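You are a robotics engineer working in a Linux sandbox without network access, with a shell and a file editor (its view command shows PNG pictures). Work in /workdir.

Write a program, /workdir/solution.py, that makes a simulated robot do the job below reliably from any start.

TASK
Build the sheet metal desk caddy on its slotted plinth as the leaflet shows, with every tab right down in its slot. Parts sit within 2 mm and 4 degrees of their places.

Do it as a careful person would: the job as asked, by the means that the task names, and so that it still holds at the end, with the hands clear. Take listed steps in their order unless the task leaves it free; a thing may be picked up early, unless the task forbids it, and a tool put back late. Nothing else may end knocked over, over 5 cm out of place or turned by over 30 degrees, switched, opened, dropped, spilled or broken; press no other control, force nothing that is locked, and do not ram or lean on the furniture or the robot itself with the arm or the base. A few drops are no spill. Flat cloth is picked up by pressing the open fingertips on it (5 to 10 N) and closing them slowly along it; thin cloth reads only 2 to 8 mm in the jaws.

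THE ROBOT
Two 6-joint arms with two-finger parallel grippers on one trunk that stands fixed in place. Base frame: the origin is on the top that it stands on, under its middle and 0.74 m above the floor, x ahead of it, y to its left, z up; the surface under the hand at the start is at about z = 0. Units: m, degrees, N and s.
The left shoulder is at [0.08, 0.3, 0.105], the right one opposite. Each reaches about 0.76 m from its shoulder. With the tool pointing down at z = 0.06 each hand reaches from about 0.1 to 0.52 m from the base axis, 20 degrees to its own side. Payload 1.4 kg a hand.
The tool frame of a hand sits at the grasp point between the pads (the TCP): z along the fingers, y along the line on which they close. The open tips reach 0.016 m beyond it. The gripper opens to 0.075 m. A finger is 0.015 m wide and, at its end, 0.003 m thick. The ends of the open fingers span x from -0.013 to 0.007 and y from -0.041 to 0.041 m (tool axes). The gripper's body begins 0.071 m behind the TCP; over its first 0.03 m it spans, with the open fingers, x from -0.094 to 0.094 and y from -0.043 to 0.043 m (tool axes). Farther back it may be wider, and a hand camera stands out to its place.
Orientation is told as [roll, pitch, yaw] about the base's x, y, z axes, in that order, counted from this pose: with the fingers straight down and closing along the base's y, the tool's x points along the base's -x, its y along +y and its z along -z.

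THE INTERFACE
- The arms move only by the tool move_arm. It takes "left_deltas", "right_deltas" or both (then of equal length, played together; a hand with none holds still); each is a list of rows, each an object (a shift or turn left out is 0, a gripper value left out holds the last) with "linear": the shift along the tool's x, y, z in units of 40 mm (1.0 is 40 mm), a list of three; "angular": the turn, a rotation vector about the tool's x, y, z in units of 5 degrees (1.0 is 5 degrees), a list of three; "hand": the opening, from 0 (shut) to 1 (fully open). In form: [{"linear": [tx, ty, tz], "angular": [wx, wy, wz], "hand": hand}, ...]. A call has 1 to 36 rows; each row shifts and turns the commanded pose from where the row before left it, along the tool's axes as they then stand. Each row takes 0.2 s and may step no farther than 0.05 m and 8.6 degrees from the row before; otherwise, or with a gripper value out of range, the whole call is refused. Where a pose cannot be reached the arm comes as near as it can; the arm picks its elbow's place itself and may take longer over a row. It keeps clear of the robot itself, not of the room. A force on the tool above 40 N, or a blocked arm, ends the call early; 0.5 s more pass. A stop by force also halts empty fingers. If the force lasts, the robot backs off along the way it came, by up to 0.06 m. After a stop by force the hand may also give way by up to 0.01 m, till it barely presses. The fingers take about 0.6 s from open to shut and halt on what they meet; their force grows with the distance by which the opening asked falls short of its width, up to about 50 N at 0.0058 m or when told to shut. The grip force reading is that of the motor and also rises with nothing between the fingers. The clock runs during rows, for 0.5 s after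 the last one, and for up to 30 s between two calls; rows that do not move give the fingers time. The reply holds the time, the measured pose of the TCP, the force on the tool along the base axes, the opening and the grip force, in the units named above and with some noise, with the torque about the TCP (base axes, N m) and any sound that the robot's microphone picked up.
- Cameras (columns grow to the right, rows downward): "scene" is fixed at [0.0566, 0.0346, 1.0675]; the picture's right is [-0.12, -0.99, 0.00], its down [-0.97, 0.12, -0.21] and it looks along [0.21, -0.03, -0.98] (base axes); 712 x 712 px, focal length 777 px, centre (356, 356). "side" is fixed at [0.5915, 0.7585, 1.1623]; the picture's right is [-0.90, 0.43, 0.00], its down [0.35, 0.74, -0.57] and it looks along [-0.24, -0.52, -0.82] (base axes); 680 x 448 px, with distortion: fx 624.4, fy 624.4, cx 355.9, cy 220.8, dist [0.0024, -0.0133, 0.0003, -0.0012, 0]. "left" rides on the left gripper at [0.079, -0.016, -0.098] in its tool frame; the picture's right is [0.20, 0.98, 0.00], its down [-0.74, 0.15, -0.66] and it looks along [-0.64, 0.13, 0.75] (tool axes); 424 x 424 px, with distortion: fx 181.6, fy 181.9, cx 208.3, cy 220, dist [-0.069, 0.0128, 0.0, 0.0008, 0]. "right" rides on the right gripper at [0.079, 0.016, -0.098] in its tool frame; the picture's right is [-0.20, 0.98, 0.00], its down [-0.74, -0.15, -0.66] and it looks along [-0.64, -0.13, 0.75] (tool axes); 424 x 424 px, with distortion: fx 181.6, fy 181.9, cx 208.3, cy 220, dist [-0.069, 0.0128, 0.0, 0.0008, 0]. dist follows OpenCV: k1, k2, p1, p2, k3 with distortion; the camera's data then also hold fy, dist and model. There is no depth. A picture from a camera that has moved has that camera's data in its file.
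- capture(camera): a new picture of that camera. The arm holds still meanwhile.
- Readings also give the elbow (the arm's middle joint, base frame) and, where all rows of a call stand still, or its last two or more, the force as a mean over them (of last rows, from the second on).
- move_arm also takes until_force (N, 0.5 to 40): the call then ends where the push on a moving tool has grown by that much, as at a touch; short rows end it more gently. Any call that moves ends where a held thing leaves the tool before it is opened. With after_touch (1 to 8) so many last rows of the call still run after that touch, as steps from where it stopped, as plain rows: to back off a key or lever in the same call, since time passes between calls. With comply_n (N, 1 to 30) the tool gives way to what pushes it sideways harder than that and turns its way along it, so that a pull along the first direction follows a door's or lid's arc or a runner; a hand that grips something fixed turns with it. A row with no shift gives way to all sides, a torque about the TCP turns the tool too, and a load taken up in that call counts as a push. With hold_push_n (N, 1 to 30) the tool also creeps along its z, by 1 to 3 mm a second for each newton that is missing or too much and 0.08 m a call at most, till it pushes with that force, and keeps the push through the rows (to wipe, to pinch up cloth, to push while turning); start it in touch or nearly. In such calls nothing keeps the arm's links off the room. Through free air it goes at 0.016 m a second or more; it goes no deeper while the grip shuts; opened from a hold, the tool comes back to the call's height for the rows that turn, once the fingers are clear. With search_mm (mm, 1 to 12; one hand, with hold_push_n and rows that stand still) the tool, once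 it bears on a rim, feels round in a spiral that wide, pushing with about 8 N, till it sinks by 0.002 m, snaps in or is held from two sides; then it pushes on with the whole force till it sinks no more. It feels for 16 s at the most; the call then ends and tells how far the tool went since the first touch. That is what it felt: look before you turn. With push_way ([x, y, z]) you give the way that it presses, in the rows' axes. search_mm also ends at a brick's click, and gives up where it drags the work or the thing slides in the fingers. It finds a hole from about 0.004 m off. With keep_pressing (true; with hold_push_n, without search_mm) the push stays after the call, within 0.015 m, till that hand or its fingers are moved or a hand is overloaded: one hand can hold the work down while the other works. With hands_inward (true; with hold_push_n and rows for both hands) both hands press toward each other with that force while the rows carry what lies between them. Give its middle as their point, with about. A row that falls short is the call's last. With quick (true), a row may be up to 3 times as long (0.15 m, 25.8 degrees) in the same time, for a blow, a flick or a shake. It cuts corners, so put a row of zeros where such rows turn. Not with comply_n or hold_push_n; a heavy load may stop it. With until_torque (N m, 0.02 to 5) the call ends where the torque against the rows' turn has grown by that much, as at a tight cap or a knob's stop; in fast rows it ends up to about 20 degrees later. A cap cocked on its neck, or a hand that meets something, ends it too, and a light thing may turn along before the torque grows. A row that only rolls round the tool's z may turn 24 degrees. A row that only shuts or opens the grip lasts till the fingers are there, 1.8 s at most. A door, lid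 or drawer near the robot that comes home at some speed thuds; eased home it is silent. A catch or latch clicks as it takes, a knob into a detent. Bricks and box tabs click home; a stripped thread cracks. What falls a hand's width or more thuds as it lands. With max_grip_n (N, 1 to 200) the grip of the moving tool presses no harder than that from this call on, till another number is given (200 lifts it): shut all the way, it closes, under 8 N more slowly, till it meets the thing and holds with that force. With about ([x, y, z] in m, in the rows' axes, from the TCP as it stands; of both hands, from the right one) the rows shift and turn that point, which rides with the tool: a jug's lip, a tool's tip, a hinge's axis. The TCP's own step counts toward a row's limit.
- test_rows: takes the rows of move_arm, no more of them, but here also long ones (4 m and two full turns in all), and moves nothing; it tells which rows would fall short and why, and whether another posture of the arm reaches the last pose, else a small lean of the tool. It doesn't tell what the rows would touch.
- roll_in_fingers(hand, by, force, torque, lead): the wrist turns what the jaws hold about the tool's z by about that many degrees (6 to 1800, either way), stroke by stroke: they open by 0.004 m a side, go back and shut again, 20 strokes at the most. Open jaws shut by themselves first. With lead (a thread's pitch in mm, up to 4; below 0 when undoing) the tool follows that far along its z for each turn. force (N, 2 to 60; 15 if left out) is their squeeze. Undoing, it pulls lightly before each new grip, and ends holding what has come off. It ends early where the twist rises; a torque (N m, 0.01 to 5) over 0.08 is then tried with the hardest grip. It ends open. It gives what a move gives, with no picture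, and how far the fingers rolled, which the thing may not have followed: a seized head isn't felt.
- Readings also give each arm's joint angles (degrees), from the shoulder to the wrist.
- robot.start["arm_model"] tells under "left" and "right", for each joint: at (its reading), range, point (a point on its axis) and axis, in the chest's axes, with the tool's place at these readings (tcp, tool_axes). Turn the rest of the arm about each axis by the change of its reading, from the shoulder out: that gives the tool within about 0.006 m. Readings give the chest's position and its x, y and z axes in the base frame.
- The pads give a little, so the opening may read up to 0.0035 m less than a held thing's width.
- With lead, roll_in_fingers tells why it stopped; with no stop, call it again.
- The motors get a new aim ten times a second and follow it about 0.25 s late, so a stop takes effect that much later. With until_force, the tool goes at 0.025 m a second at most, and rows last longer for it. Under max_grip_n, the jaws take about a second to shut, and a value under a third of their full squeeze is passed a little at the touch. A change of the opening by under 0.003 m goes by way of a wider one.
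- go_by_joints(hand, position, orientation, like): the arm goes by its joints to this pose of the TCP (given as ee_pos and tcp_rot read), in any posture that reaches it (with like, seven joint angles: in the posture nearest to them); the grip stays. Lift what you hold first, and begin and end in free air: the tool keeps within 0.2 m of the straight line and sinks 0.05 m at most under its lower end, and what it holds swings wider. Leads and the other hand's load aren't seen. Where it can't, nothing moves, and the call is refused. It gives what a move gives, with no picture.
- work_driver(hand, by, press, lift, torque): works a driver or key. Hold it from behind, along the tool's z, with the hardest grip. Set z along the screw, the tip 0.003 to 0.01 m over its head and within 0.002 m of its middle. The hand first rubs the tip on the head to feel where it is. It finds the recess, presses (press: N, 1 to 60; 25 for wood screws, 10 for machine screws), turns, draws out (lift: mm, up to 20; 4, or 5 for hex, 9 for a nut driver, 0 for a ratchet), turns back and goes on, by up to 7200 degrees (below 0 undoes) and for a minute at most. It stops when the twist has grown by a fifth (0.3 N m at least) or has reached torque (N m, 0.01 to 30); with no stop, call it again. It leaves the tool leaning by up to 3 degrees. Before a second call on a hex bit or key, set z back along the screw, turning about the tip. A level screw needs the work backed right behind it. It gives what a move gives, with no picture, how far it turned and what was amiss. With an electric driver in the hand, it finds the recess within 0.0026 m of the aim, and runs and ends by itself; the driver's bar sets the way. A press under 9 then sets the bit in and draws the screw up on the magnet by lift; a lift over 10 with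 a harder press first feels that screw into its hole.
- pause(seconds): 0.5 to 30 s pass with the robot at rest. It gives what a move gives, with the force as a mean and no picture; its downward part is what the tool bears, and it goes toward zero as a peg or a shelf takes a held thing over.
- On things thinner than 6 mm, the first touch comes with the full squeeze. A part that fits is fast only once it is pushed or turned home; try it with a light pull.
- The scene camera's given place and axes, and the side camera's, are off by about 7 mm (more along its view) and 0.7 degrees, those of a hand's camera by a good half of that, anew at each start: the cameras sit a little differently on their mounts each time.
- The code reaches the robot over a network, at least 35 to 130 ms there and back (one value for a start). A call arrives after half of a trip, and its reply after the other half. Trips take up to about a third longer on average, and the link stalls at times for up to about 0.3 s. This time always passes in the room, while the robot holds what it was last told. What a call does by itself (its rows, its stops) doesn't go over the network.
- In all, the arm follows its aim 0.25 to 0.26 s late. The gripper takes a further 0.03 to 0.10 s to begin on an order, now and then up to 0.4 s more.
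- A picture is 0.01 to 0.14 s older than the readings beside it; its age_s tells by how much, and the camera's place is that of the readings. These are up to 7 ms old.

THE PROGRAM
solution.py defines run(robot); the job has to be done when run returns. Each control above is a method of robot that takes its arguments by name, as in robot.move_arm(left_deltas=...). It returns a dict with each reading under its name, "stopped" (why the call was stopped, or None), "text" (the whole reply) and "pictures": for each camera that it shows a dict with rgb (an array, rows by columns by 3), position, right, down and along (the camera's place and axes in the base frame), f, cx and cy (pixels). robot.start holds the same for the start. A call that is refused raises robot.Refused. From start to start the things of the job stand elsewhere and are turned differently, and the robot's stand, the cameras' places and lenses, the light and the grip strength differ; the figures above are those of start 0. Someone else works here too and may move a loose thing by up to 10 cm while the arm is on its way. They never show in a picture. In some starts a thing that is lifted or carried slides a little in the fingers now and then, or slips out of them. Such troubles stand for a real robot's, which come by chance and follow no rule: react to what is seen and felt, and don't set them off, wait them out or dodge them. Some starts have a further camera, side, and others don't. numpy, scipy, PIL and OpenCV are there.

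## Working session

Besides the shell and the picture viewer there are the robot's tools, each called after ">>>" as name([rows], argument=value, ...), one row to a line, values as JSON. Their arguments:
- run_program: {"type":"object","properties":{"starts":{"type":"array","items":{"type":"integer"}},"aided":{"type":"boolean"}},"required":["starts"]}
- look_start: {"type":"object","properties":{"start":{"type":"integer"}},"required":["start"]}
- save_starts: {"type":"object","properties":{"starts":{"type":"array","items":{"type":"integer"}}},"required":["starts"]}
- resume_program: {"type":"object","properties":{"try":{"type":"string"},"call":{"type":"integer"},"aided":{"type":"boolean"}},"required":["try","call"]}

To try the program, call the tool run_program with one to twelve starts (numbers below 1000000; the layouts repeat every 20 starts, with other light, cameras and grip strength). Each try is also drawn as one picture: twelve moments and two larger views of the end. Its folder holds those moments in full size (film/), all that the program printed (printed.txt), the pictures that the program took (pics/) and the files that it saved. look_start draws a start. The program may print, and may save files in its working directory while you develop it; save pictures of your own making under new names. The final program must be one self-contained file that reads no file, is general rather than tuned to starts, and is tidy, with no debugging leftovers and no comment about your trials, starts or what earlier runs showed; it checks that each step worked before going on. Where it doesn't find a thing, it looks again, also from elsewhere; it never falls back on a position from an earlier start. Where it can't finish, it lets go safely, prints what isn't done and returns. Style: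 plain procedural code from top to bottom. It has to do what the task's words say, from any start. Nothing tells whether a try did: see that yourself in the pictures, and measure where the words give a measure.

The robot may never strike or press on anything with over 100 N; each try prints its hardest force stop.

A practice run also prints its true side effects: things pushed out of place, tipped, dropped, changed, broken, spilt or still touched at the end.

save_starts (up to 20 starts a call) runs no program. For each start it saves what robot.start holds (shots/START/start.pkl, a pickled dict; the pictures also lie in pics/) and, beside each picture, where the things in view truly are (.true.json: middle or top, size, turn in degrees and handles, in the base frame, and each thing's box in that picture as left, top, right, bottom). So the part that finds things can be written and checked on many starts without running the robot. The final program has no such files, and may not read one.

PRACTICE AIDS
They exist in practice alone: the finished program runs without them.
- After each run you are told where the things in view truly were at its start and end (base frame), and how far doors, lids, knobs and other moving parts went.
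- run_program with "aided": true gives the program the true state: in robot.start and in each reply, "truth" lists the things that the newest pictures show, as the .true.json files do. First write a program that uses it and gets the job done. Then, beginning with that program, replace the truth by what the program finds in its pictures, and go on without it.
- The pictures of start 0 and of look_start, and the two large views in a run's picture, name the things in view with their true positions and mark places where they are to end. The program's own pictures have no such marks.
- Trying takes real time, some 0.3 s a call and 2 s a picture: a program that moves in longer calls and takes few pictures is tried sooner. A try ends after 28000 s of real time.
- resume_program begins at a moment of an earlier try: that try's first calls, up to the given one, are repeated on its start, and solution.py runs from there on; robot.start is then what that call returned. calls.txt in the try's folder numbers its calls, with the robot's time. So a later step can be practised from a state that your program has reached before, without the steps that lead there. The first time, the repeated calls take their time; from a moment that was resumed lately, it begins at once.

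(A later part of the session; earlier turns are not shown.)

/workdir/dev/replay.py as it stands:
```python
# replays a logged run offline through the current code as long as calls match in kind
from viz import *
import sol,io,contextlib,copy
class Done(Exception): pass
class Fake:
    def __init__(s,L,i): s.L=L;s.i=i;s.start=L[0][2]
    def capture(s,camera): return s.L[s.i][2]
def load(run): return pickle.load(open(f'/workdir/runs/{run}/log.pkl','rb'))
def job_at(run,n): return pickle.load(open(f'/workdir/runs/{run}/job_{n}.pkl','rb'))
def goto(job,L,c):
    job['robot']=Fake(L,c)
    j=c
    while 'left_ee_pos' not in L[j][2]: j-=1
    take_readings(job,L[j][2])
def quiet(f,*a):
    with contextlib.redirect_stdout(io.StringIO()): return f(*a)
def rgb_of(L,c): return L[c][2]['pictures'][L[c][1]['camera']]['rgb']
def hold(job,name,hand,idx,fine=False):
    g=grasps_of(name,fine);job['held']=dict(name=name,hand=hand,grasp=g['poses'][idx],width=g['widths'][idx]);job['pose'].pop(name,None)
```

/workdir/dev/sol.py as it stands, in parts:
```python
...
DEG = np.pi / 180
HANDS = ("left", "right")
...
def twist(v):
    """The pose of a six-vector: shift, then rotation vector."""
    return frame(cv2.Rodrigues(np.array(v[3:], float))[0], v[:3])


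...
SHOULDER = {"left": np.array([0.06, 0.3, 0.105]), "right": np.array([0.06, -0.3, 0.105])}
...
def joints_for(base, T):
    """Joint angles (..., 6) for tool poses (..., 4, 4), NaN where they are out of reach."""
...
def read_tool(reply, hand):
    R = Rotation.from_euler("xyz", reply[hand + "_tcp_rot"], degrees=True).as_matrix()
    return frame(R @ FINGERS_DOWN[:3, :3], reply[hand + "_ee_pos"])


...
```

```bash
cd /workdir; cat src/c_fit.py src/d_find.py
```

```text
# ---------------------------------------------------------------- fitting edges in a picture

def make_view(picture):
    """A picture as brightness and two colour channels, with its lens and its given pose."""
    rgb = picture["rgb"].astype(np.float32)
    grey = cv2.blur(rgb, (5, 5)).reshape(-1, 3)[::7]
    plain = (np.ptp(grey, axis=1) < 0.3 * grey.max(1)) & (grey.max(1) > 50) & (grey.max(1) < 235)
    cast = np.ones(3)
    if plain.sum() > 100:
        # The table, the coolest grey in sight, counts as neutral.
        grey = grey[plain]
        warmth = grey[:, 0] / grey[:, 2]
        low, high = np.percentile(warmth, (15, 45))
        cast = grey[(warmth >= low) & (warmth <= high)].mean(0)
        cast /= cast.mean()
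    rgb = rgb / cast.astype(np.float32)
    luma = rgb @ np.array([0.299, 0.587, 0.114], np.float32)
    axes = np.stack([picture["right"], picture["down"], picture["along"]], 1)
    return dict(image=np.dstack([luma, 0.564 * (rgb[..., 2] - luma), 0.713 * (rgb[..., 0] - luma)]),
                focus=np.array([picture["f"], picture.get("fy", picture["f"])]),
                centre=np.array([picture["cx"], picture["cy"]]),
                dist=np.array(picture.get("dist", np.zeros(5)), float),
                pose=frame(Rotation.from_matrix(axes).as_matrix(), picture["position"]))


def project(view, points):
    """Pixels of points given in the camera's frame."""
    depth = np.maximum(points[..., 2], 5 * MM)
    x, y = np.clip(points[..., 0] / depth, -4, 4), np.clip(points[..., 1] / depth, -4, 4)
    k1, k2, p1, p2, k3 = view["dist"]
    r2 = x * x + y * y
    capped = np.minimum(r2, 3.5)
    radial = 1 + capped * (k1 + capped * (k2 + capped * k3))
    return view["centre"] + view["focus"] * np.stack([x * radial + 2 * p1 * x * y + p2 * (r2 + 2 * x * x),
                                                      y * radial + 2 * p2 * x * y + p1 * (r2 + 2 * y * y)], -1)


def rays(view, pixels):
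    """Directions, in the camera's frame, of pixels."""
    K = np.array([[view["focus"][0], 0, view["centre"][0]], [0, view["focus"][1], view["centre"][1]], [0, 0, 1]])
    flat = cv2.undistortPoints(np.asarray(pixels, float).reshape(-1, 1, 2), K, view["dist"])[:, 0]
    return np.c_[flat, np.ones(len(flat))]


def in_picture(view, pixels, border=3):
    height, width = view["image"].shape[:2]
    return ((pixels > border) & (pixels < np.array([width, height]) - 1 - border)).all(-1)


def visible_edges(view, model, T, screens):
    """The model's edge points that show at pose T (camera's frame), screens being solids in the way.

    Gives points, tangents and outward directions in the model's frame, how likely the brightness
    falls and rises outward there, and which of them have the background behind them.
    """
    eye = inv(T)[:3, 3]
    edges = [model["edges"]]
    for centre, sx, sy in model["bends"]:
        sight = unit((centre - eye) * [1, 1, 0])
        for n in (np.cross(sight, [0, 0, 1]), -np.cross(sight, [0, 0, 1])):
            if n[0] * sx > 0 and n[1] * sy > 0:
                foot = centre / MM + BEND * n
                edges.append(np.array(edge(foot + [0, 0, 1], foot + [0, 0, model["height"] / MM - 1],
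                                           unit(n - sight), unit(n + sight))))
    edges = np.concatenate(edges)
    sight = unit(eye - edges[:, :3])
    facing1, facing2 = (edges[:, 6:9] * sight).sum(1), (edges[:, 9:12] * sight).sum(1)
    seen = apply(T, edges[:, :3])
    keep = (np.maximum(facing1, facing2) > 0.02) & in_picture(view, project(view, seen)) & (seen[:, 2] > 0.02)
    edges, sight, facing1, facing2 = edges[keep], sight[keep], facing1[keep], facing2[keep]
    outline = np.minimum(facing1, facing2) < 0.02
    points, tangents, out = edges[:, :3], edges[:, 3:6], unit(edges[:, 6:9] + edges[:, 9:12])
    across = unit(np.cross(tangents, sight))
    across *= np.sign((across * np.where(edges[:, 12:] > 0, edges[:, 9:12], out)).sum(1) + 1e-9)[:, None]
    # A face that looks up is brighter than the wall below it, and a pale one than anything behind it.
    odds, sky = np.ones((len(edges), 2)), (view["pose"] @ T)[2, :3]
    for top, side, facing in ((edges[:, 6:9], edges[:, 9:12], facing1), (edges[:, 9:12], edges[:, 6:9], facing2)):
        lit = (top @ sky > 0.8) & (facing > 0.1) & (~outline | (model["hue"] is None))
        odds[lit, ((across * side).sum(1) > 0)[lit].astype(int)] = 0.2
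    odds[edges[:, 12] > 0] = 1, 0
    keep = ~ray_hits(eye, points + 0.3 * MM * out, model["planes"])
    keep &= ~ray_hits(eye, points, screens @ T, end=0.985, grow=1.2 * MM)
    pixel = norm(eye - points)[:, None] / view["focus"][0]
    outline &= ~ray_hits(eye, points + 1.5 * pixel * across, model["planes"], end=3.0)
    return points[keep], tangents[keep], across[keep], odds[keep], outline[keep]


def paint_of(model):
    return np.array([np.cos(model["hue"] * DEG), np.sin(model["hue"] * DEG)])


def strongest(response, offsets, reach):
    """For each profile, the offset and strength of the peak that is strong and near."""
    middle = response[:, 1:-1]
    peaks = (middle >= response[:, :-2]) & (middle > response[:, 2:]) & (np.abs(offsets[1:-1]) <= reach)
    best = np.argmax(np.where(peaks, middle, 0) * np.exp(-(offsets[1:-1] / reach) ** 2), axis=1)
    rows = np.arange(len(best))
    a, b, c = response[rows, best], response[rows, best + 1], response[rows, best + 2]
    fine = 0.25 * (a - c) / np.minimum(a - 2 * b + c, -1e-6)
    return offsets[best + 1] + np.clip(fine, -0.25, 0.25), np.where(peaks[rows, best], np.maximum(b, 0), 0)


def measure_edges(view, model, T, seen, reach):
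    """How far each edge point lies from its edge in the picture.

    Gives rows of (how the pixel moves with the model's six-vector, offset in pixels, weight).
    """
    points, tangents, across, odds, outline = seen
    base = project(view, apply(T, points))
    motion = np.stack([(project(view, apply(T, points + 1e-5 * e)) - base) / 1e-5 for e in np.eye(3)], -1)
    along = unit(np.einsum("nij,nj->ni", motion, tangents))
    normal = along[:, ::-1] * [1, -1]
    normal *= np.sign(np.einsum("ni,nij,nj->n", normal, motion, across))[:, None]
    slope = np.einsum("ni,nij->nj", normal, motion)
    jacobian = np.c_[slope, np.cross(points, slope)]
    steps = np.arange(-np.ceil(reach) - 2, np.ceil(reach) + 2.1, 0.5)
    profile = sum(cv2.remap(view["image"], (base[:, None] + steps[:, None] * normal[:, None] + s * along[:, None])
                            .astype(np.float32), None, cv2.INTER_CUBIC, borderMode=cv2.BORDER_REPLICATE)
                  for s in (-0.7, 0, 0.7)) / 3
    offsets = steps[2:-2]
    luma = (profile[:, 3:-1, 0] - profile[:, 1:-3, 0]) * 0.7 + (profile[:, 4:, 0] - profile[:, :-4, 0]) * 0.15
    offset, strength = strongest(np.maximum(-luma * odds[:, :1], luma * odds[:, 1:]), offsets, reach)
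    weight = np.clip((strength - 2) / 10, 0, 1)
    if model["hue"] is None:
        return np.c_[jacobian, offset, weight]
    paint = profile[..., 1:] @ paint_of(model)
    paint_offset, paint_strength = strongest(paint[:, :-4] - paint[:, 4:], offsets, reach + 0.5)
    paint_weight = np.clip((paint_strength - 2) / 6, 0, 1) * outline
    coarse = reach > 2.5
    return np.r_[np.c_[jacobian, offset, weight * (0.1 if coarse else 1)],
                 np.c_[jacobian, paint_offset, paint_weight * (1 if coarse else 0.3)]]


def carry(rows, T):
    """Edge rows of a member at pose T within a body, as rows of that body."""
    slope = rows[:, :3] @ T[:3, :3].T
    return np.c_[slope, rows[:, 3:6] @ T[:3, :3].T + np.cross(T[:3, 3], slope), rows[:, 6:]]


def spread(mm, degrees):
    """The information matrix of a pose that is known within these bounds."""
    return np.diag(1 / np.r_[np.ones(3) * mm * MM, np.ones(3) * degrees * DEG] ** 2)


def moved_to(info, T):
    """An information matrix for one frame as that of a frame at pose T within it."""
    R, lever = T[:3, :3], np.cross(T[:3, 3], T[:3, :3].T).T
    change = np.block([[R, lever], [np.zeros((3, 3)), R]])
    return change.T @ info @ change


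def fit_body(view, members, guess, known, screens, reaches=(6, 4, 2.5, 1.5, 1.2), start=None):
    """Fits a rigid body of (model, pose in the body) members to a picture.

    guess is its pose in the camera's frame and known the information that this guess holds.
    Gives the pose, the information after the fit, the share and number of edge points matched,
    and how sharply they match.
    """
    T = guess if start is None else start
    solids = [model["planes"] @ inv(place) for model, place in members]
    info, share, count, match = known, 0.0, 0, 0.0
    for step, reach in enumerate(reaches):
        if step == 0 or step == len(reaches) - 2 or reach > 3:
            seen = [visible_edges(view, model, T @ place,
                                  np.concatenate([screens] + [s @ inv(T) for j, s in enumerate(solids) if j != i]))
                    for i, (model, place) in enumerate(members)]
        rows = [carry(measure_edges(view, model, T @ place, s, reach), place)
                for (model, place), s in zip(members, seen) if len(s[0])]
        if not rows:
            return dict(pose=T, info=known, share=0.0, count=0, match=0.0)
        found = [r.reshape(-1, len(s[0]), 8) for r, s in zip(rows, [s for s in seen if len(s[0])])]
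        hits = np.concatenate([((np.abs(r[..., 6]) < 0.9) & (r[..., 7] > 0.05)).any(0) for r in found])
        match = np.concatenate([(np.sqrt(r[..., 7]) * np.exp(-(r[..., 6] / 0.8) ** 2)).max(0) for r in found]).mean()
        share, count = hits.mean(), int(hits.sum())
        rows = np.concatenate(rows)
        jacobian, offset, weight = rows[:, :6], rows[:, 6], rows[:, 7]
        drift, move = untwist(inv(guess) @ T), np.zeros(6)
        for scale in (reach, reach / 2, reach / 3, reach / 3):
            robust = weight / (1 + ((offset - jacobian @ move) / scale) ** 2) ** 2 / (0.4 + 0.15 * reach) ** 2
            info = known + (jacobian * robust[:, None]).T @ jacobian
            move = np.linalg.solve(info, jacobian.T @ (robust * offset) - known @ drift)
        T = T @ twist(move)
    return dict(pose=T, info=info, share=share, count=count, match=match)


# ---------------------------------------------------------------- finding things in a picture

def on_level(view, pixels, height):
    """Where the rays of pixels meet a level plane."""
    eye, directions = view["pose"][:3, 3], rays(view, pixels) @ view["pose"][:3, :3].T
    return eye + directions * ((height - eye[2]) / np.minimum(directions[:, 2], -0.02))[:, None]


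def find_mount(view, nominal, opening):
    """A hand camera's pose in its tool's frame, from where its fingers show."""
    model, guess = [(finger_model(opening), SAME)], inv(nominal)
    fits = [fit_body(view, model, guess, spread(5, 0.3), NO_SOLIDS, (6, 3, 1.5, 1.2), shift(x, y, z) @ guess)
            for x, y, z in itertools.product((-6 * MM, 0, 6 * MM), (-6 * MM, 0, 6 * MM), (-4 * MM, 4 * MM))]
    best = max(fits, key=lambda fit: fit["count"])
    return inv(best["pose"]), best["share"]


def slot_marks(view):
    """Pixels, and places at the plinth's height, of dark marks that have a slot's size."""
    luma = cv2.GaussianBlur(view["image"][..., 0], (0, 0), 0.6)
    size = 2 * int(2 + 2.5 * MM * view["focus"][0] / max(view["pose"][2, 3], 0.08)) + 1
    ground = cv2.morphologyEx(luma, cv2.MORPH_CLOSE, np.ones((size, size), np.uint8))
    dark = (luma < 0.8 * ground) & (ground > 0.75 * np.median(luma))
    count, labels, stats, centres = cv2.connectedComponentsWithStats(dark.astype(np.uint8))
    marks = []
    for i in range(1, count):
        x, y, width, height, area = stats[i]
        if 3 <= area <= 600:
            rows, columns = np.nonzero(labels[y:y + height, x:x + width] == i)
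            points = on_level(view, np.c_[columns + x, rows + y], PLINTH_TOP)[:, :2]
            short, long = np.sqrt(12 * np.maximum(np.linalg.eigvalsh(np.cov(points.T)), 0))
            if 7 * MM < long < 20 * MM and short < 0.65 * long:
                marks.append([*centres[i], *points.mean(0)])
    return np.array(marks).reshape(-1, 4)


def plinth_guesses(view):
    """Poses of the plinth, in the camera's frame, under which many dark marks are its slots."""
    marks = slot_marks(view)
    if len(marks) < 5:
        return []
    centres = MODEL[PLINTH]["slots"].mean(1)
    slots, spots = centres[:, 0] + 1j * centres[:, 1], marks[:, 2] + 1j * marks[:, 3]
    gaps = np.abs(spots[:, None] - spots)
    i, j = np.nonzero(np.triu((gaps > 0.025) & (gaps < 0.08)))
    pick = np.random.default_rng(0).permutation(len(i))[:600]
    i, j = i[pick], j[pick]
    a, b = np.nonzero(~np.eye(len(slots), dtype=bool))
    ratio = (spots[j] - spots[i])[:, None] / (slots[b] - slots[a])
    pair, match = np.nonzero(np.abs(np.abs(ratio) - 1) < 0.08)
    spin = ratio[pair, match]
    origin = spots[i[pair]] - spin * slots[a[match]]
    grid = np.full((1000, 1000), 255, np.uint8)

    def cells(z):
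        return (np.clip(z.real / 0.002 + 400, 0, 999).astype(int), np.clip(z.imag / 0.002 + 500, 0, 999).astype(int))

    grid[cells(spots)] = 0
    nearness = np.exp(-(cv2.distanceTransform(grid, cv2.DIST_L2, 3) / 2.0) ** 2)
    scores = nearness[cells(origin[:, None] + spin[:, None] * slots)].sum(1)
    guesses, taken = [], []
    for k in np.argsort(-scores)[:60]:
        if scores[k] < 3.5 or len(guesses) == 5:
            break
        if any(abs(origin[k] - origin[m]) < 0.008 and abs(spin[k] - spin[m]) < 0.15 for m in taken):
            continue
        taken.append(k)
        rough = inv(view["pose"]) @ shift(origin[k].real, origin[k].imag, PLINTH_TOP) @ turn(2, np.angle(spin[k]))

        def misses(v):
            offsets = project(view, apply(rough @ twist(v), centres))[:, None] - marks[:, :2]
            nearest = offsets[np.arange(len(centres)), norm(offsets).argmin(1)]
            return np.r_[nearest.ravel(), v[:3] / 0.02, v[3:] / 0.06]

        v = np.zeros(6)
        for tolerance in (0.004 * view["focus"][0] / norm(rough[:3, 3]), 1.0):
            v = least_squares(misses, v, loss="cauchy", f_scale=tolerance, x_scale="jac", max_nfev=15).x
        guesses.append(rough @ twist(v))
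    return guesses


def find_plinth(view):
    """The bare plinth's fit in a picture, or None."""
    fits = [fit_body(view, [(MODEL[PLINTH], SAME)], guess, spread(10, 3), NO_SOLIDS, (2, 1.5, 1.2))
            for guess in plinth_guesses(view)]
    fits = [fit for fit in fits if fit["count"] >= 70 and tilt_of(view["pose"] @ fit["pose"]) < 15 * DEG]
    return max(fits, key=lambda fit: fit["count"], default=None)


def paint_map(view, hue):
    """How much each pixel shows of the paint of that hue; no hue stands for the pale cream one."""
    image = cv2.GaussianBlur(view["image"], (0, 0), 0.7)
    tint = (image[..., 1] + 1j * image[..., 2]) / (image[..., 0] + 15)
    if hue is None:
        warmth = (tint * np.exp(-143j * DEG)).real
        vivid = cv2.dilate((np.abs(tint) > 0.11).astype(np.uint8), np.ones((5, 5), np.uint8))
        lit = np.clip(image[..., 0] / np.median(image[..., 0]) * 3 - 1.3, 0, 1)
        return (np.clip((warmth - 0.006) / 0.022, 0, 1) * lit * (1 - vivid)).astype(np.float32)
    tint = tint * np.exp(-1j * hue * DEG)
    return np.clip((tint.real - 2 * np.abs(tint.imag) - 0.04) / 0.14, 0, 1).astype(np.float32)


def shade(view, solids, balls=()):
    """The pixels that these solids (corners) and balls (centre and radius) cover."""
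    mask = np.zeros(view["image"].shape[:2], np.uint8)
    to_camera = inv(view["pose"])
    steps = np.linspace(0, 1, 5)[:, None, None, None]
    outlines = [(c[:, None] + steps * (c - c[:, None])).reshape(-1, 3) for c in solids]
    outlines += [ball[:3] + ball[3] * unit(np.array(list(itertools.product((-1, 0, 1), repeat=3)), float))
                 for ball in balls]
    for outline in outlines:
        points = apply(to_camera, outline)
        points = points[points[:, 2] > 0.25 * norm(points)]
        if len(points) > 2:
            cv2.fillConvexPoly(mask, cv2.convexHull(project(view, points).round().astype(np.int32)), 1)
    return cv2.dilate(mask, np.ones((5, 5), np.uint8)) > 0


def find_leaflet(view, hidden):
    """The pose of the large cream sheet, or None."""
    luma = view["image"][..., 0]
    cream = (cv2.blur(paint_map(view, None), (5, 5)) > 0.6) & (luma > 0.9 * np.median(luma))
    votes = np.where(hidden, 0, cv2.morphologyEx(cream.astype(np.float32), cv2.MORPH_CLOSE, np.ones((15, 15))) - 0.45)
    votes = cv2.blur(votes, (5, 5))
    across, up = np.meshgrid(np.linspace(-0.205, 0.205, 21), np.linspace(0.005, 0.295, 15))
    sheet = apply(LEAFLET_FACE, np.c_[0 * up.ravel(), across.ravel(), up.ravel()])
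    best = np.array([0.5, 0.0, 0.0])
    for step, counts in (((0.02, 0.03, 10 * DEG), (11, 14, 3)), ((0.004, 0.005, 1.5 * DEG), (5, 6, 5))):
        trials = best + np.array(list(itertools.product(*(range(-n, n + 1) for n in counts)))) * step
        poses = turn(2, trials[:, 2])
        poses[:, :2, 3] = trials[:, :2]
        pixels = project(view, apply(inv(view["pose"]) @ poses, sheet)).astype(np.float32)
        scores = cv2.remap(votes, pixels, None, cv2.INTER_LINEAR).mean(1)
        best = trials[scores.argmax()]
    return poses[scores.argmax()] if scores.max() > 0.05 else None


def match_outline(view, model, paint, shown, spot, rests, yaws):
    """The resting pose near a spot whose outline covers the paint best, and how well it does."""
    eye = view["pose"][:3, 3]
    ahead = unit(spot + [0, 0, model["height"] / 2] - eye)
    right = unit(np.cross(ahead, [0.01, 1, 0]))
    axes, focus, half = np.c_[right, np.cross(ahead, right), ahead], norm(spot - eye) / (1.8 * MM), 56
    grid = np.dstack([*(np.meshgrid(*[np.arange(-half, half + 1) / focus] * 2)), np.ones((2 * half + 1,) * 2)])
    pixels = project(view, grid @ axes.T @ view["pose"][:3, :3]).astype(np.float32)
    paint, shown = (cv2.GaussianBlur(cv2.remap(m, pixels, None, cv2.INTER_LINEAR), (0, 0), 0.7) for m in (paint, shown))
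    best = (0.0, None)
    for rest, yaw in itertools.product(rests, yaws):
        pose = shift(*spot) @ turn(2, yaw) @ rest
        corners = (apply(pose, model["blocks"]) - eye) @ axes
        corners = corners[..., :2] / np.maximum(corners[..., 2:], 0.02) * focus
        low = np.floor(corners.min((0, 1))) - 5
        size = np.ceil(corners.max((0, 1)) - low).astype(int) + 6
        if size.max() > 2 * half:
            continue
        outline = np.zeros(2 * size[::-1], np.uint8)
        for corner in ((corners - low) * 32 + 8).astype(np.int32):
            cv2.fillConvexPoly(outline, cv2.convexHull(corner), 1, shift=4)
        outline = cv2.GaussianBlur(cv2.resize(outline.astype(np.float32), size, interpolation=cv2.INTER_AREA), (0, 0), 0.9)
        around = cv2.dilate((outline > 0.2).astype(np.float32), np.ones((7, 7), np.uint8))
        due = 0.8 * cv2.matchTemplate(shown, outline ** 2, cv2.TM_CCORR) + 0.2 * (outline ** 2).sum()
        found = np.maximum(cv2.matchTemplate(paint ** 2, around, cv2.TM_CCORR), 0.1 * due)
        _, score, _, place = cv2.minMaxLoc(cv2.matchTemplate(paint, outline, cv2.TM_CCORR) / np.sqrt(due * found))
        if score > best[0]:
            ray = axes @ np.r_[(np.array(place) - half - low) / focus, 1]
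            best = (score, rest, yaw, np.r_[(eye + ray * ((ahead * norm(spot + [0, 0, model["height"] / 2] - eye))[2]
                                                          / min(ray[2], -0.05)))[:2], spot[2]])
    return best


def resting(pose, mm, degrees, height_mm, tilt_degrees):
    """The information matrix of a thing at rest whose place, turn, height and tilt are known so well."""
    R = np.kron(np.eye(2), pose[:3, :3])
    return R.T @ spread(np.array([mm, mm, height_mm]), np.array([tilt_degrees, tilt_degrees, degrees])) @ R


def looks_right(view, name, T, hidden):
    """Whether enough of a part at pose T (camera's frame) shows, and in its own paint."""
    points = apply(T, MODEL[name]["cloud"])
    pixels, heights = project(view, points), apply(view["pose"], points)[:, 2]
    columns, rows = np.clip(pixels.round().astype(int), 0, np.array(hidden.shape[::-1]) - 1).T
    shown = in_picture(view, pixels) & ~hidden[rows, columns]
    if shown.mean() < 0.45:
        return False
    image = view["image"]
    if DESIGN[name]["hue"] is None:
        top = shown & (heights > heights.max() - 3 * MM)
        around = image[max(rows.min() - 15, 0):rows.max() + 15, max(columns.min() - 15, 0):columns.max() + 15, 0]
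        bright = cv2.dilate(image[..., 0], np.ones((3, 3), np.uint8))[rows[top], columns[top]]
        return top.sum() > 5 and np.percentile(bright, 30) > 1.25 * np.percentile(around, 40)
    tint = image[rows[shown], columns[shown], 1:] @ [1, 1j]
    tint = tint[np.abs(wrap(np.angle(tint) - DESIGN[name]["hue"] * DEG)) < 35 * DEG].sum()
    misses = {other: abs(wrap(np.angle(tint) - design["hue"] * DEG)) for other, design in DESIGN.items() if design["hue"]}
    return min(misses, key=misses.get) == name


def find_part(view, name, hidden, screens, rests, level=0.0):
    """Looks all over a picture for a part that rests in one of these ways; gives its fit or None."""
    model, eye = MODEL[name], view["pose"][:3, 3]
    shown = 1 - hidden.astype(np.float32)
    paint = paint_map(view, model["hue"]) * shown
    count, labels, stats, centres = cv2.connectedComponentsWithStats(
        cv2.dilate((paint > 0.45).astype(np.uint8), np.ones((3, 3), np.uint8)))
    spots = on_level(view, centres, level + model["height"] / 2)
    distance = norm(spots - eye)
    areas = stats[:, 4] * (distance / view["focus"][0] / MM) ** 2
    likely = [i for i in np.argsort(np.abs(np.log(areas / 2000))) if i and 250 < areas[i] < 25000 and stats[i, 4] > 30
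              and -0.1 < spots[i, 0] < 0.72 and abs(spots[i, 1]) < 0.68 and eye[2] > 0.45 * distance[i]]
    fits = []
    for i in likely[:5]:
        score, *match = match_outline(view, model, paint, shown, np.r_[spots[i, :2], level], rests,
                                      np.arange(0, 360 / (model["turns"] if len(rests) == 1 else 1), 12) * DEG)
        if score < 0.6:
            continue
        rest, yaw, spot = match
        score, *match = match_outline(view, model, paint, shown, spot, [rest], yaw + np.arange(-9, 10, 3) * DEG)
        if score < 0.7:
            continue
        pose = shift(*match[2]) @ turn(2, match[1]) @ rest
        fit = fit_body(view, [(model, SAME)], inv(view["pose"]) @ pose, resting(pose, 6, 6, 3, 1), screens,
                       (3, 2, 1.5, 1.2))
        if fit["share"] > 0.45 and looks_right(view, name, fit["pose"], hidden):
            fits.append(dict(fit, score=score, rest=rest))
    return max(fits, key=lambda fit: fit["score"] + fit["share"], default=None)
```

```bash
cd /workdir; grep -v "DEV   \|DEV held\|DEV asm\|DEV gap\|DEV miss\|DEV hover\|DEV sight\|DEV calib\|DEV stage" runs/017_start3/printed.txt | cut -c1-170
```

```text
[2] DEV travel left 1 [ 2.52 -0.15 -1.75  0.03  0.6   0.15]
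[4] DEV travel right 1 [ 1.81  1.66 -2.06 -0.3   0.5  -0.23]
[6] DEV travel left 1 [-2.11  5.01 -2.36 -0.53 -0.94 -0.09]
[8] DEV travel left 1 [ 0.67 -2.76 -1.11 -0.7   0.21  0.14]
[10] DEV travel left 1 [ 2.25  1.87  0.74  0.64  0.11 -0.73]
[12] DEV travel left 1 [-3.25 -4.59  0.22  0.53 -0.1   0.38]
[13] DEV travel right 1 [ 3.88 -2.67  0.09  0.38  0.02  0.92]
[15] DEV travel right 1 [ 0.01 -0.39  0.22  0.5  -0.27 -0.72]
[17] DEV travel right 2 [-0.81 -2.91 -1.69  0.36 -0.46  0.66]
[19] DEV travel right 1 [ 2.81  0.96  1.58 -0.18  0.39 -1.14]
[19] DEV offsets [-0.5 -0.1  0.2  1.4 -0.1  1.7 -0.9 -0.   0.6  3.1 -0.2  1.2] [ 0.317  -0.1603] -11.7 worst [0.2 0.3 0.3 0.1 0.3 0.3]
[20] ==== BUILD tall letter pocket cpu 6
[21] DEV plan tall letter pocket left 0.002 [ 42.     1.18  79.47 -17.65 -17.65 -88.74] True t 47.8
[22] DEV travel left 1 [ 3.08  6.24 -2.22 -0.6   0.17 -0.25]
[23] DEV pick 0.98 0.93 [ 2.76  0.61 -1.4   0.02 -0.23  0.09]
[25] DEV down [-3.27 -0.61 -0.72  0.07 -0.47  0.12]
[26] DEV down [ 0.1  -0.29  3.25  0.05  0.03  0.02]
[28] DEV lifted 0.0011
[29] DEV fresh 0.76 0.96 252 None
[29] DEV goes to True [ 0.266 -0.123  0.018] 0.2
[30] DEV travel left 2 [ 0.21  3.39 -2.   -0.24 -0.01 -0.47]
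[31] DEV fresh 0.77 0.92 248 was 0.20
[32] The tall letter pocket: the arm doesn't reach its seat.
[32] DEV goes to False [0.335 0.375 0.008] 4.1
[33] DEV travel left 2 [-0.7  -2.7  -0.66  0.39  0.41  0.75]
[34] DEV fresh 0.82 0.97 264 was 0.26
[42] DEV travel left 1 [-2.29 -1.36  1.05  0.46 -0.07  0.03]
[43] DEV plan tall letter pocket left 0.002 [ -1.81  19.5   79.76   0.   -15.     0.  ] True t 84.9
[44] DEV travel left 1 [-2.59  0.06 -3.41  0.84 -0.1  -0.49]
[45] DEV pick 0.95 0.97 [ 5.71  6.15 -2.74  0.42 -1.09 -0.11]
[47] DEV pick 0.95 0.95 [ 5.98  6.23 -2.48  0.51 -1.09 -0.17]
[49] DEV down [-1.07  0.17 -0.76  0.08 -0.2   0.01]
[51] DEV lifted 0.0014
[52] DEV fresh 0.78 0.90 216 None
[52] DEV goes to True [ 0.267 -0.126  0.018] 0.3
[53] DEV travel left 3 [-0.82  3.38  5.06 -1.13 -0.12 -0.25]
[64] DEV seated after 1 misses
[68] DEV left 0.75 0.86 257
[68] DEV check [ 1.21  0.31 -1.47  0.05 -0.06 -0.03] [ 1.22  0.32 -1.47]
[68] ==== BUILD note pocket cpu 13
[69] DEV travel left 1 [ 0.34 -1.62  0.05 -0.01  0.25  0.19]
[70] DEV plan note pocket right 0.002 [ 42.    -7.35  44.94   5.89   5.89 -89.86] True t 120.8
[71] DEV travel right 1 [-0.68 -2.49 -4.56  0.47 -0.47  1.06]
[72] DEV pick 0.98 0.98 [-2.93  5.62 -1.25  0.19  0.18 -0.35]
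[74] DEV pick 0.99 0.95 [-2.58  6.77 -0.14  0.27  0.17 -0.54]
[76] DEV down [ 0.37 -0.56 -1.52  0.37 -0.17 -0.13]
[78] DEV lifted 0.0011
[79] DEV fresh 0.79 0.91 236 None
[79] DEV goes to True [ 0.26  -0.17   0.018] 0.4
[80] DEV travel right 3 [-1.12  1.62 -1.44 -0.31 -0.06 -0.07]
[88] DEV seated after 0 misses
[93] DEV left 0.91 0.98 259
[93] DEV check [-0.22  0.18 -0.05 -0.13  0.26  0.03] [-0.25  0.17 -0.04]
[93] ==== BUILD tall pen tube cpu 18
[94] DEV travel right 1 [-1.68  1.67  1.23 -0.6   0.17  0.27]
[95] DEV plan tall pen tube right 0.032 [  0.     0.91  84.94  -5.89  -5.89 -89.86] True t 155.9
[96] DEV travel right 1 [-0.62 -2.35 -3.32  0.07 -0.77 -0.34]
[97] DEV pick 0.99 0.99 [-4.51 -1.69  0.47 -0.24  0.32 -0.16]
[99] DEV down [0.25 0.18 2.8  0.26 0.16 0.12]
[101] DEV lifted 0.0312
[102] DEV fresh 0.56 0.83 136 None
[102] DEV goes to True [ 0.334 -0.133  0.018] 1.2
[103] DEV travel right 2 [-3.82 -1.74 -1.25  0.29  0.03  0.01]
[124] DEV seated after 3 misses
[129] DEV left 0.87 0.97 149
[129] DEV check [ 0.41 -0.72  0.02 -0.25 -0.32  0.02] [ 0.46 -0.76  0.02]
[129] ==== BUILD middle pen tube cpu 23
[130] DEV travel right 1 [ 0.61  0.33 -1.47 -0.38 -0.13  0.43]
[131] DEV plan middle pen tube right 0.032 [  0.    -9.55  70.34   5.89   5.89 -89.86] True t 196.4
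[132] DEV travel right 1 [-1.76 -0.31 -0.62 -0.41 -0.29 -0.18]
[133] DEV pick 0.97 0.98 [-1.83  3.93  1.19  0.79  0.    0.25]
[135] DEV down [-1.36 -0.43  0.02  0.21 -0.02 -0.16]
[137] DEV lifted 0.0314
[138] DEV fresh 0.90 0.96 156 None
[138] DEV goes to True [ 0.369 -0.14   0.018] 0.6
[139] DEV travel right 3 [-2.13  5.35 -3.77 -1.23 -1.44  0.04]
[167] DEV seated after 4 misses
[171] DEV left 0.85 0.99 133
[171] DEV check [-0.48 -0.21  0.07 -0.1   0.59 -0.2 ] [-0.56 -0.23  0.07]
[171] ==== BUILD short pen tube cpu 29
[172] DEV travel right 1 [-10.04   0.66  -9.65   0.9    2.79  -1.21]
[173] DEV plan short pen tube right 0.032 [ 0.91  0.   44.94  0.    7.5   0.  ] True t 246.3
[174] DEV travel right 1 [-0.74 -2.08 -3.31  0.71 -0.59 -0.07]
[175] DEV pick 0.98 1.00 [-2.8  -4.1   2.   -0.69  0.44  0.04]
[177] DEV down [ 0.53  0.21  0.43  0.37 -0.28  0.03]
[179] DEV lifted 0.0311
[180] DEV fresh 0.64 0.82 113 None
[180] DEV goes to True [ 0.402 -0.15   0.018] 0.8
[181] DEV travel right 2 [-1.28 -2.43 -1.15  0.24 -0.7  -0.1 ]
[182] DEV fresh 0.70 0.89 112 was 0.32
[187] DEV fresh 0.52 0.72 52 was 0.45
[212] DEV fresh 0.53 0.67 41 was 0.49
[212] DEV seated after 5 misses
[216] DEV left 0.76 0.95 113
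[216] DEV check [-0.27  0.43  0.08  0.02 -0.25 -0.52] [-0.23  0.43  0.08]
[216] ==== BUILD clip well cpu 41
[217] DEV travel right 1 [ -8.11  -0.85 -15.92   1.41   2.89  -1.  ]
[218] DEV plan clip well right 0.002 [-10.64 -17.    22.     0.    -0.     0.  ] True t 302.6
[219] DEV travel right 1 [-13.34  -2.25  -2.69  -0.5   -3.21   0.19]
[220] DEV pick 0.98 0.97 [-0.92  2.74  1.98  0.56 -0.09  0.23]
[222] DEV pick 0.96 0.89 [-1.56  2.42  2.86  0.26 -0.13  0.23]
[224] DEV down [ 10.8   -1.78 -16.38   0.29   1.39   0.31]
[225] DEV stopped stopped in row 2 (right hand): the force on the tool changed by as much as was asked; the commanded pose now lies on the row's line, as far along as the
[226] DEV down [ 12.1   -3.63 -17.34   0.28   1.6    0.31]
[227] The clip well: the fingers didn't get hold of it.
[228] DEV travel right 1 [-4.51  2.72 -3.13  0.13  0.23 -0.66]
[229] DEV plan clip well right 0.002 [ 21.    -3.5   21.06  23.51 -23.51  87.75] True t 324.7
[230] DEV travel right 1 [ 3.23 -0.43 -4.67  0.85  0.13  0.35]
[231] DEV pick 1.00 1.00 [ 0.27  4.81  1.36  0.29 -0.03  0.21]
[233] DEV pick 1.00 0.99 [ 0.02  4.99  1.6   0.52 -0.29  0.05]
[235] DEV down [ 0.14 -0.03  3.01 -0.01 -0.18  0.18]
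[236] DEV down [ 0.6   0.9   2.2  -0.16 -0.17  0.26]
[238] DEV lifted 0.0023
[239] DEV fresh 0.73 0.88 121 None
[239] DEV goes to True [ 0.326 -0.191  0.018] 1.0
[240] DEV travel right 4 [ 2.08 -1.   -2.51 -0.44  0.    0.38]
[247] DEV seated after 0 misses
[251] DEV left 0.74 0.87 143
[251] DEV check [ 0.01 -0.38  0.22  1.08 -0.38 -1.12] [ 0.06 -0.23  0.22]
[251] ==== BUILD ticket pocket cpu 50
[252] DEV travel right 1 [-1.51 -0.49  1.72 -0.78 -0.14 -0.54]
[253] DEV plan ticket pocket right 0.05 [  0.   -13.32  14.05 100.84 100.84 -41.77] False t 360.4
[254] DEV travel right 1 [-3.36 -1.75 -2.15 -0.04  0.18  0.79]
[255] The ticket pocket: it doesn't show where it was.
[256] DEV travel right 1 [1.69 0.71 3.14 0.35 0.45 0.45]
[257] DEV plan ticket pocket right 0.05 [  0.    -5.55   2.34  95.85  95.85 -47.27] False t 382.1
[258] DEV travel right 1 [-4.25  1.27 -2.93 -0.63 -0.41 -0.24]
[259] The ticket pocket: it doesn't show where it was.
[260] DEV travel right 1 [1.62 1.04 4.06 0.35 0.25 0.23]
[261] DEV plan ticket pocket right 0.05 [  0.    -0.91  -0.34 123.4  123.4   -8.09] False t 398.6
[262] DEV travel right 1 [ 0.86 -1.01 -2.94 -0.3   0.17 -0.68]
[263] DEV pick 0.98 0.92 [ -3.82   3.89  28.52  -0.27 179.6   -1.66]
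[263] The ticket pocket: things don't stand as they did.
[264] DEV travel right 1 [-1.55 -0.36  2.02  0.89 -0.16  0.59]
[265] DEV plan ticket pocket right 0.05 [  0.    -0.91  -0.34 123.4  123.4   -8.09] False t 419.1
[266] DEV travel right 1 [ 3.82  0.94 -3.14 -0.12  0.05 -0.94]
[267] DEV pick 0.98 0.97 [ -2.67   3.53  28.     0.16 179.74  -1.85]
[267] The ticket pocket: things don't stand as they did.
[268] DEV travel right 1 [-2.01 -1.98  3.12  0.72 -0.25  0.7 ]
[269] DEV plan ticket pocket right 0.05 [  0.    -0.91  -0.34 123.4  123.4   -8.09] False t 440.6
[270] DEV travel right 1 [ 5.59  0.11 -0.07 -0.14  0.15 -1.08]
[271] DEV pick 0.98 0.93 [ -3.2    4.11  28.41  -0.37 179.77  -1.87]
[271] The ticket pocket: things don't stand as they did.
[272] DEV travel right 1 [-0.8  -2.34  2.95  0.93  0.35  0.69]
[273] DEV plan ticket pocket right 0.05 [  0.    -0.91  -0.34 123.4  123.4   -8.09] False t 462.9
[274] DEV travel right 1 [ 3.83  3.24 -1.79 -0.54  0.16 -1.1 ]
[275] DEV pick 0.98 0.95 [ -4.16   3.88  28.54  -0.16 179.72  -1.63]
[275] The ticket pocket: things don't stand as they did.
[276] DEV travel right 1 [-3.36 -0.08  3.37  0.83  0.15  0.73]
[277] DEV plan ticket pocket right 0.05 [  0.    -0.91  -0.34 123.4  123.4   -8.09] False t 484.6
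[278] DEV travel right 1 [ 4.68 -0.84 -1.51 -0.07 -0.14 -1.16]
[279] DEV pick 0.98 0.92 [ -3.13   3.97  28.54  -0.07 179.6   -1.58]
[279] The ticket pocket: things don't stand as they did.
[280] DEV travel right 1 [-3.34 -0.91  4.14  0.83 -0.25  1.18]
[281] DEV plan ticket pocket right 0.05 [  0.    -0.91  -0.34 123.4  123.4   -8.09] False t 506.1
[282] DEV travel right 1 [ 3.34  0.41 -0.77  0.02 -0.05 -1.21]
[283] DEV pick 0.98 0.93 [ -3.28   3.86  28.54   0.01 179.67  -1.74]
[283] The ticket pocket: things don't stand as they did.
[284] DEV travel right 1 [-2.5  -1.29  2.44  0.63 -0.15  0.91]
[285] DEV plan ticket pocket right 0.05 [  0.    -0.91  -0.34 123.4  123.4   -8.09] False t 527.5
[286] DEV travel right 1 [ 4.38 -1.47 -0.96  0.19  0.06 -1.42]
[287] DEV pick 0.98 0.98 [ -3.48   4.01  28.73  -0.36 179.67  -1.46]
[287] The ticket pocket: things don't stand as they did.
[288] DEV travel right 1 [-2.77 -1.23  3.54  0.89 -0.35  1.04]
[289] DEV plan ticket pocket right 0.002 [ 24.   -10.25  32.94   5.89  -5.89  89.86] True t 549.2
[290] DEV travel right 1 [ 6.08 -1.7  -0.63  0.02 -0.06 -1.2 ]
[291] DEV pick 0.97 0.86 [3.29 2.35 1.13 0.77 0.05 0.04]
[293] DEV pick 0.97 0.92 [3.34 2.3  1.61 0.9  0.07 0.02]
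[295] DEV down [-0.73  0.51 -0.94 -0.22 -0.35  0.25]
[297] DEV lifted 0.001
[298] DEV fresh 0.76 0.96 163 None
[298] DEV goes to True [ 0.385 -0.201  0.018] 0.1
[299] DEV travel right 2 [ 1.73 -1.3  -3.05  0.44  0.47  0.37]
[326] DEV seated after 4 misses
[330] DEV left 0.81 0.93 167
[330] DEV check [ 0.26  0.59 -0.3  -0.1   0.09 -0.13] [ 0.25  0.58 -0.3 ]
[331] DEV travel right 1 [-3.16  1.03 -1.61 -0.56 -0.65 -0.57]
cpu 189 calls 332
```

```bash
cd /workdir/dev; export OMP_NUM_THREADS=1; cat > t26.py <<'E'
from replay import *
run=sys.argv[1];hand=sys.argv[2];L=load(run)
for c in range(int(sys.argv[3]),int(sys.argv[4])):
    n,k,o=L[c]
    if hand+'_ee_pos' not in o: print(c,n);continue
    rows=k.get(hand+'_deltas')
    print(c,n,rows and len(rows),{a:b for a,b in k.items() if 'deltas' not in a},np.round(o[hand+'_ee_pos'],4),o[hand+'_joint angles'],'F',o[hand+'_ft_force'],'w',o[hand+'_grip_width'],'t',o['clock'])
    t=o['text']
    for l in t.split('\n'):
        if not any(l.startswith(x) for x in ('clock','left_','right_','chest')) and l.strip(): print('     ',l[:400])
E
python t26.py 017_start3 right 168 175;python t26.py 017_start3 right 212 229
```

```text
168 move_arm 1 {} [ 0.389 -0.134  0.086] [21.4, 33.7, 0.0, 70.8, 79.1, 85.9, 31.2] F [-1.8, 0.2, 0.2] w 0.0313 t 239.7
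      right joints allow a turn about the tool's z of: [90.0, -150.0]
169 move_arm 3 {} [ 0.389 -0.134  0.086] [21.4, 33.8, 0.0, 70.7, 79.2, 85.9, 31.2] F [-1.4, -0.5, -0.5] w 0.0481 t 241.1
      right joints allow a turn about the tool's z of: [90.0, -150.0]
170 move_arm 5 {} [ 0.402 -0.131  0.117] [21.0, 35.1, 0.0, 61.1, 84.8, 85.6, 30.8] F [-3.3, -0.9, -2.1] w 0.0481 t 242.7
      right joints allow a turn about the tool's z of: [90.0, 0.0]
171 capture
172 move_arm 14 {} [ 0.289 -0.357  0.302] [-12.6, -23.2, 0.0, 86.7, 74.7, 91.6, -1.2] F [0.2, 0.7, 1.6] w 0.0481 t 246.3
      right joints allow a turn about the tool's z of: [130.0, -120.0]
173 capture
174 move_arm 11 {} [ 0.236 -0.521  0.092] [-40.9, 7.3, 0.0, 105.4, 67.2, 95.7, -54.5] F [0.9, 2.0, -0.5] w 0.0481 t 251.6
      right joints allow a turn about the tool's z of: [180.0, -60.0]
212 capture
213 move_arm 1 {} [ 0.416 -0.14   0.07 ] [19.0, 41.5, 0.0, 62.0, 81.3, 85.0, 28.4] F [5.5, 1.7, 1.1] w 0.0307 t 295.7
      right joints allow a turn about the tool's z of: [90.0, -150.0]
214 move_arm 3 {} [ 0.416 -0.139  0.07 ] [19.0, 41.5, 0.0, 62.0, 81.3, 84.8, 28.4] F [-0.6, -1.0, 0.0] w 0.048 t 297.1
      right joints allow a turn about the tool's z of: [90.0, -150.0]
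215 move_arm 5 {} [ 0.434 -0.136  0.1  ] [18.8, 41.6, 0.0, 54.0, 84.0, 84.9, 27.6] F [4.4, 0.8, -0.2] w 0.048 t 298.6
      right joints allow a turn about the tool's z of: [90.0, 0.0]
216 capture
217 move_arm 15 {} [ 0.283 -0.357  0.306] [-12.6, -23.5, 0.0, 85.8, 76.0, 92.2, -0.9] F [1.8, 1.0, 2.7] w 0.048 t 302.6
      right joints allow a turn about the tool's z of: [130.0, -130.0]
218 capture
219 move_arm 23 {} [0.358 0.063 0.07 ] [49.3, 55.4, 0.0, 35.0, 82.8, 90.1, 14.6] F [4.4, 4.4, 1.5] w 0.0181 t 311.4
      right joints allow a turn about the tool's z of: [100.0, -130.0]
220 capture
221 move_arm 2 {} [0.345 0.06  0.062] [50.1, 55.0, 0.0, 37.6, 83.3, 89.5, 14.7] F [3.0, 3.1, -0.4] w 0.0181 t 312.5
      right joints allow a turn about the tool's z of: [100.0, -130.0]
222 capture
223 move_arm 2 {} [0.339 0.054 0.058] [50.1, 54.5, 0.0, 39.8, 83.5, 89.3, 14.7] F [1.0, 2.1, 0.9] w 0.0181 t 313.6
      right joints allow a turn about the tool's z of: [100.0, -140.0]
224 move_arm 3 {'until_force': 14} [0.335 0.051 0.049] [50.2, 51.5, 0.0, 47.4, 78.7, 89.4, 15.3] F [1.4, 2.4, 5.4] w 0.0181 t 315.3
      right joints allow a turn about the tool's z of: [100.0, -140.0]
225 move_arm 2 {'until_force': 10} [0.335 0.049 0.05 ] [50.0, 51.1, 0.0, 48.0, 78.7, 89.4, 15.1] F [-0.8, -0.5, -1.0] w 0.0181 t 316.9
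      right joints allow a turn about the tool's z of: [100.0, -140.0]
      stopped in row 2 (right hand): the force on the tool changed by as much as was asked; the commanded pose now lies on the row's line, as far along as the tool got
226 pause None {'seconds': 0.5} [0.335 0.049 0.05 ] [50.0, 51.1, 0.0, 48.0, 78.6, 89.4, 15.1] F [-0.7, -1.6, -0.5] w 0.0181 t 317.9
227 move_arm 5 {} [0.345 0.06  0.067] [50.0, 54.0, 0.0, 38.4, 82.7, 89.4, 15.0] F [-2.7, -2.9, -1.6] w 0.0181 t 319.5
      right joints allow a turn about the tool's z of: [100.0, -130.0]
228 move_arm 23 {} [ 0.289 -0.355  0.294] [-12.8, -26.8, 0.0, 92.3, 70.1, 90.7, -0.9] F [0.3, 1.1, 1.0] w 0.0181 t 324.7
      right joints allow a turn about the tool's z of: [130.0, -130.0]
```

```bash
cd /workdir/dev; export OMP_NUM_THREADS=1; cat > t27.py <<'E'
from replay import *
import glob,re
np.set_printoptions(linewidth=200,suppress=True,precision=1)
for run in sorted(glob.glob('/workdir/runs/01[4-7]*')):
    run=run.split('/')[-1]
    try: L=load(run)
    except Exception: continue
    txt=open(f'/workdir/runs/{run}/printed.txt').read()
    m=re.search(r'offsets \[([^\]]*)\]',txt)
    if not m: continue
    off=np.array(m.group(1).split(),float).reshape(2,6)
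    for h,hand in enumerate(HANDS):
        last=None;out=[]
        for c,(n,k,o) in enumerate(L):
            if hand+'_ee_pos' not in o: continue
            T=read_tool(o,hand)
            if n=='move_arm' and hand+'_deltas' in k and last is not None:
                G=last.copy()
                for r in k[hand+'_deltas']: G=G@twist(np.r_[np.array(r.get('linear',[0,0,0]))*.04,np.array(r.get('angular',[0,0,0]))*5*DEG])
                qg=joints_for(SHOULDER[hand],G)/DEG;qm=joints_for(SHOULDER[hand],T)/DEG
                if qg[3]>80: out.append((c,qg[3],qm[3]))
            last=T
        if out:
            out=np.array(out);i=np.argsort(-out[:,1])[:7]
            print(run,hand,'off',off[h,3],'max read %.1f'%out[:,2].max(),' '.join('%d:%.1f>%.1f'%tuple(x) for x in out[i]))
print(L[0][2]['arm_model']['right'])
E
python t27.py
```

```text
015_start0 left off 1.5 max read 83.4 1:83.5>83.4 32:80.4>80.8
015_start0 right off 1.4 max read 84.9 92:84.6>84.9 96:83.7>83.4 3:83.1>83.3 94:81.7>82.0
015_start2 left off 0.9 max read 85.5 31:84.9>85.5 1:83.4>83.0 68:81.2>80.5
015_start2 right off 1.2 max read 84.0 127:84.0>84.0 3:83.2>83.0 105:82.6>82.2 106:82.6>82.7 112:80.7>79.0 115:80.2>78.8 118:80.1>78.8
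016_start0 left off 1.5 max read 83.2 1:83.5>83.2 32:80.0>80.1
016_start0 right off 1.4 max read 83.3 3:83.1>83.1 199:82.9>83.3 296:82.8>82.5 912:81.9>82.2 483:81.9>81.5 586:81.9>82.1 1016:81.8>82.2
016_start1 left off 3.1 max read 81.7 1:82.0>81.7
016_start1 right off -5.3 max read 87.6 96:87.7>87.6 38:85.1>85.4 81:84.5>83.4 785:84.5>84.8 87:84.4>83.3 75:84.3>83.2 72:84.3>82.8
016_start2 left off 0.9 max read 83.4 1:83.4>83.2 31:82.5>83.4 46:80.4>79.8
016_start2 right off 1.2 max read 84.2 118:84.5>84.2 101:84.2>83.9 3:83.2>83.2 100:82.9>83.9 109:80.5>78.9
016_start3 left off 1.4 max read 82.4 1:82.5>82.4 6:80.7>80.4
016_start3 right off 3.1 max read 84.6 3:84.7>84.5 57:84.5>84.6 18:83.9>83.6
017_start0 left off 1.5 max read 83.2 1:83.5>83.2
017_start0 right off 1.4 max read 86.6 132:87.0>86.6 98:83.9>83.6 110:83.2>81.3 3:83.1>83.1 115:83.1>81.3 105:83.1>81.3 119:83.0>82.3
017_start1 left off 3.0 max read 81.8 1:82.0>81.8
017_start1 right off -5.2 max read 83.6 3:84.3>83.6 13:81.0>80.6
017_start2 left off 0.9 max read 83.1 1:83.4>83.1 52:81.9>81.5
017_start2 right off 1.3 max read 82.9 3:83.2>82.9
017_start3 left off 1.4 max read 82.8 67:82.5>82.8 1:82.5>82.4 53:81.0>80.9 6:80.7>80.0 32:80.7>79.9
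017_start3 right off 3.1 max read 84.9 170:88.3>84.8 215:87.9>84.0 198:86.4>84.0 208:86.2>84.0 203:86.1>84.2 139:85.7>84.6 193:85.4>84.0
{'at': [0.42, 25.96, 0.0, 73.74, 81.43, 89.71, 0.4], 'range': [[-148.0, 173.0], [-88.0, 118.0], [0.0, 0.0], [2.0, 175.0], [-88.0, 88.0], [2.0, 178.0], [-118.0, 118.0]], 'point': [[0.06, -0.3, -0.0409], [0.08, -0.2998, 0.0], [0.08, -0.2998, 0.0], [0.1956, -0.299, 0.2374], [0.4472, -0.2972, 0.2553], [0.4852, -0.2969, 0.1805], [0.445, -0.297, 0.146]], 'axis': [[0.0, 0.0, 1.0], [-0.0072, 1.0, 0.0], [0.0, 0.0, 0.0], [-0.0072, 1.0, 0.0], [-0.0072, 1.0, 0.0], [-0.9998, -0.0072, 0.0197], [-0.0198, 0.0048, -0.9998]], 'slides': [False, False, False, False, False, False, False], 'tcp': [0.3984, -0.2964, 0.0159], 'tool_axes': [[-0.9998, -0.0003, 0.0198], [-0.0002, 1.0, 0.0048], [-0.0198, 0.0048, -0.9998]]}
```

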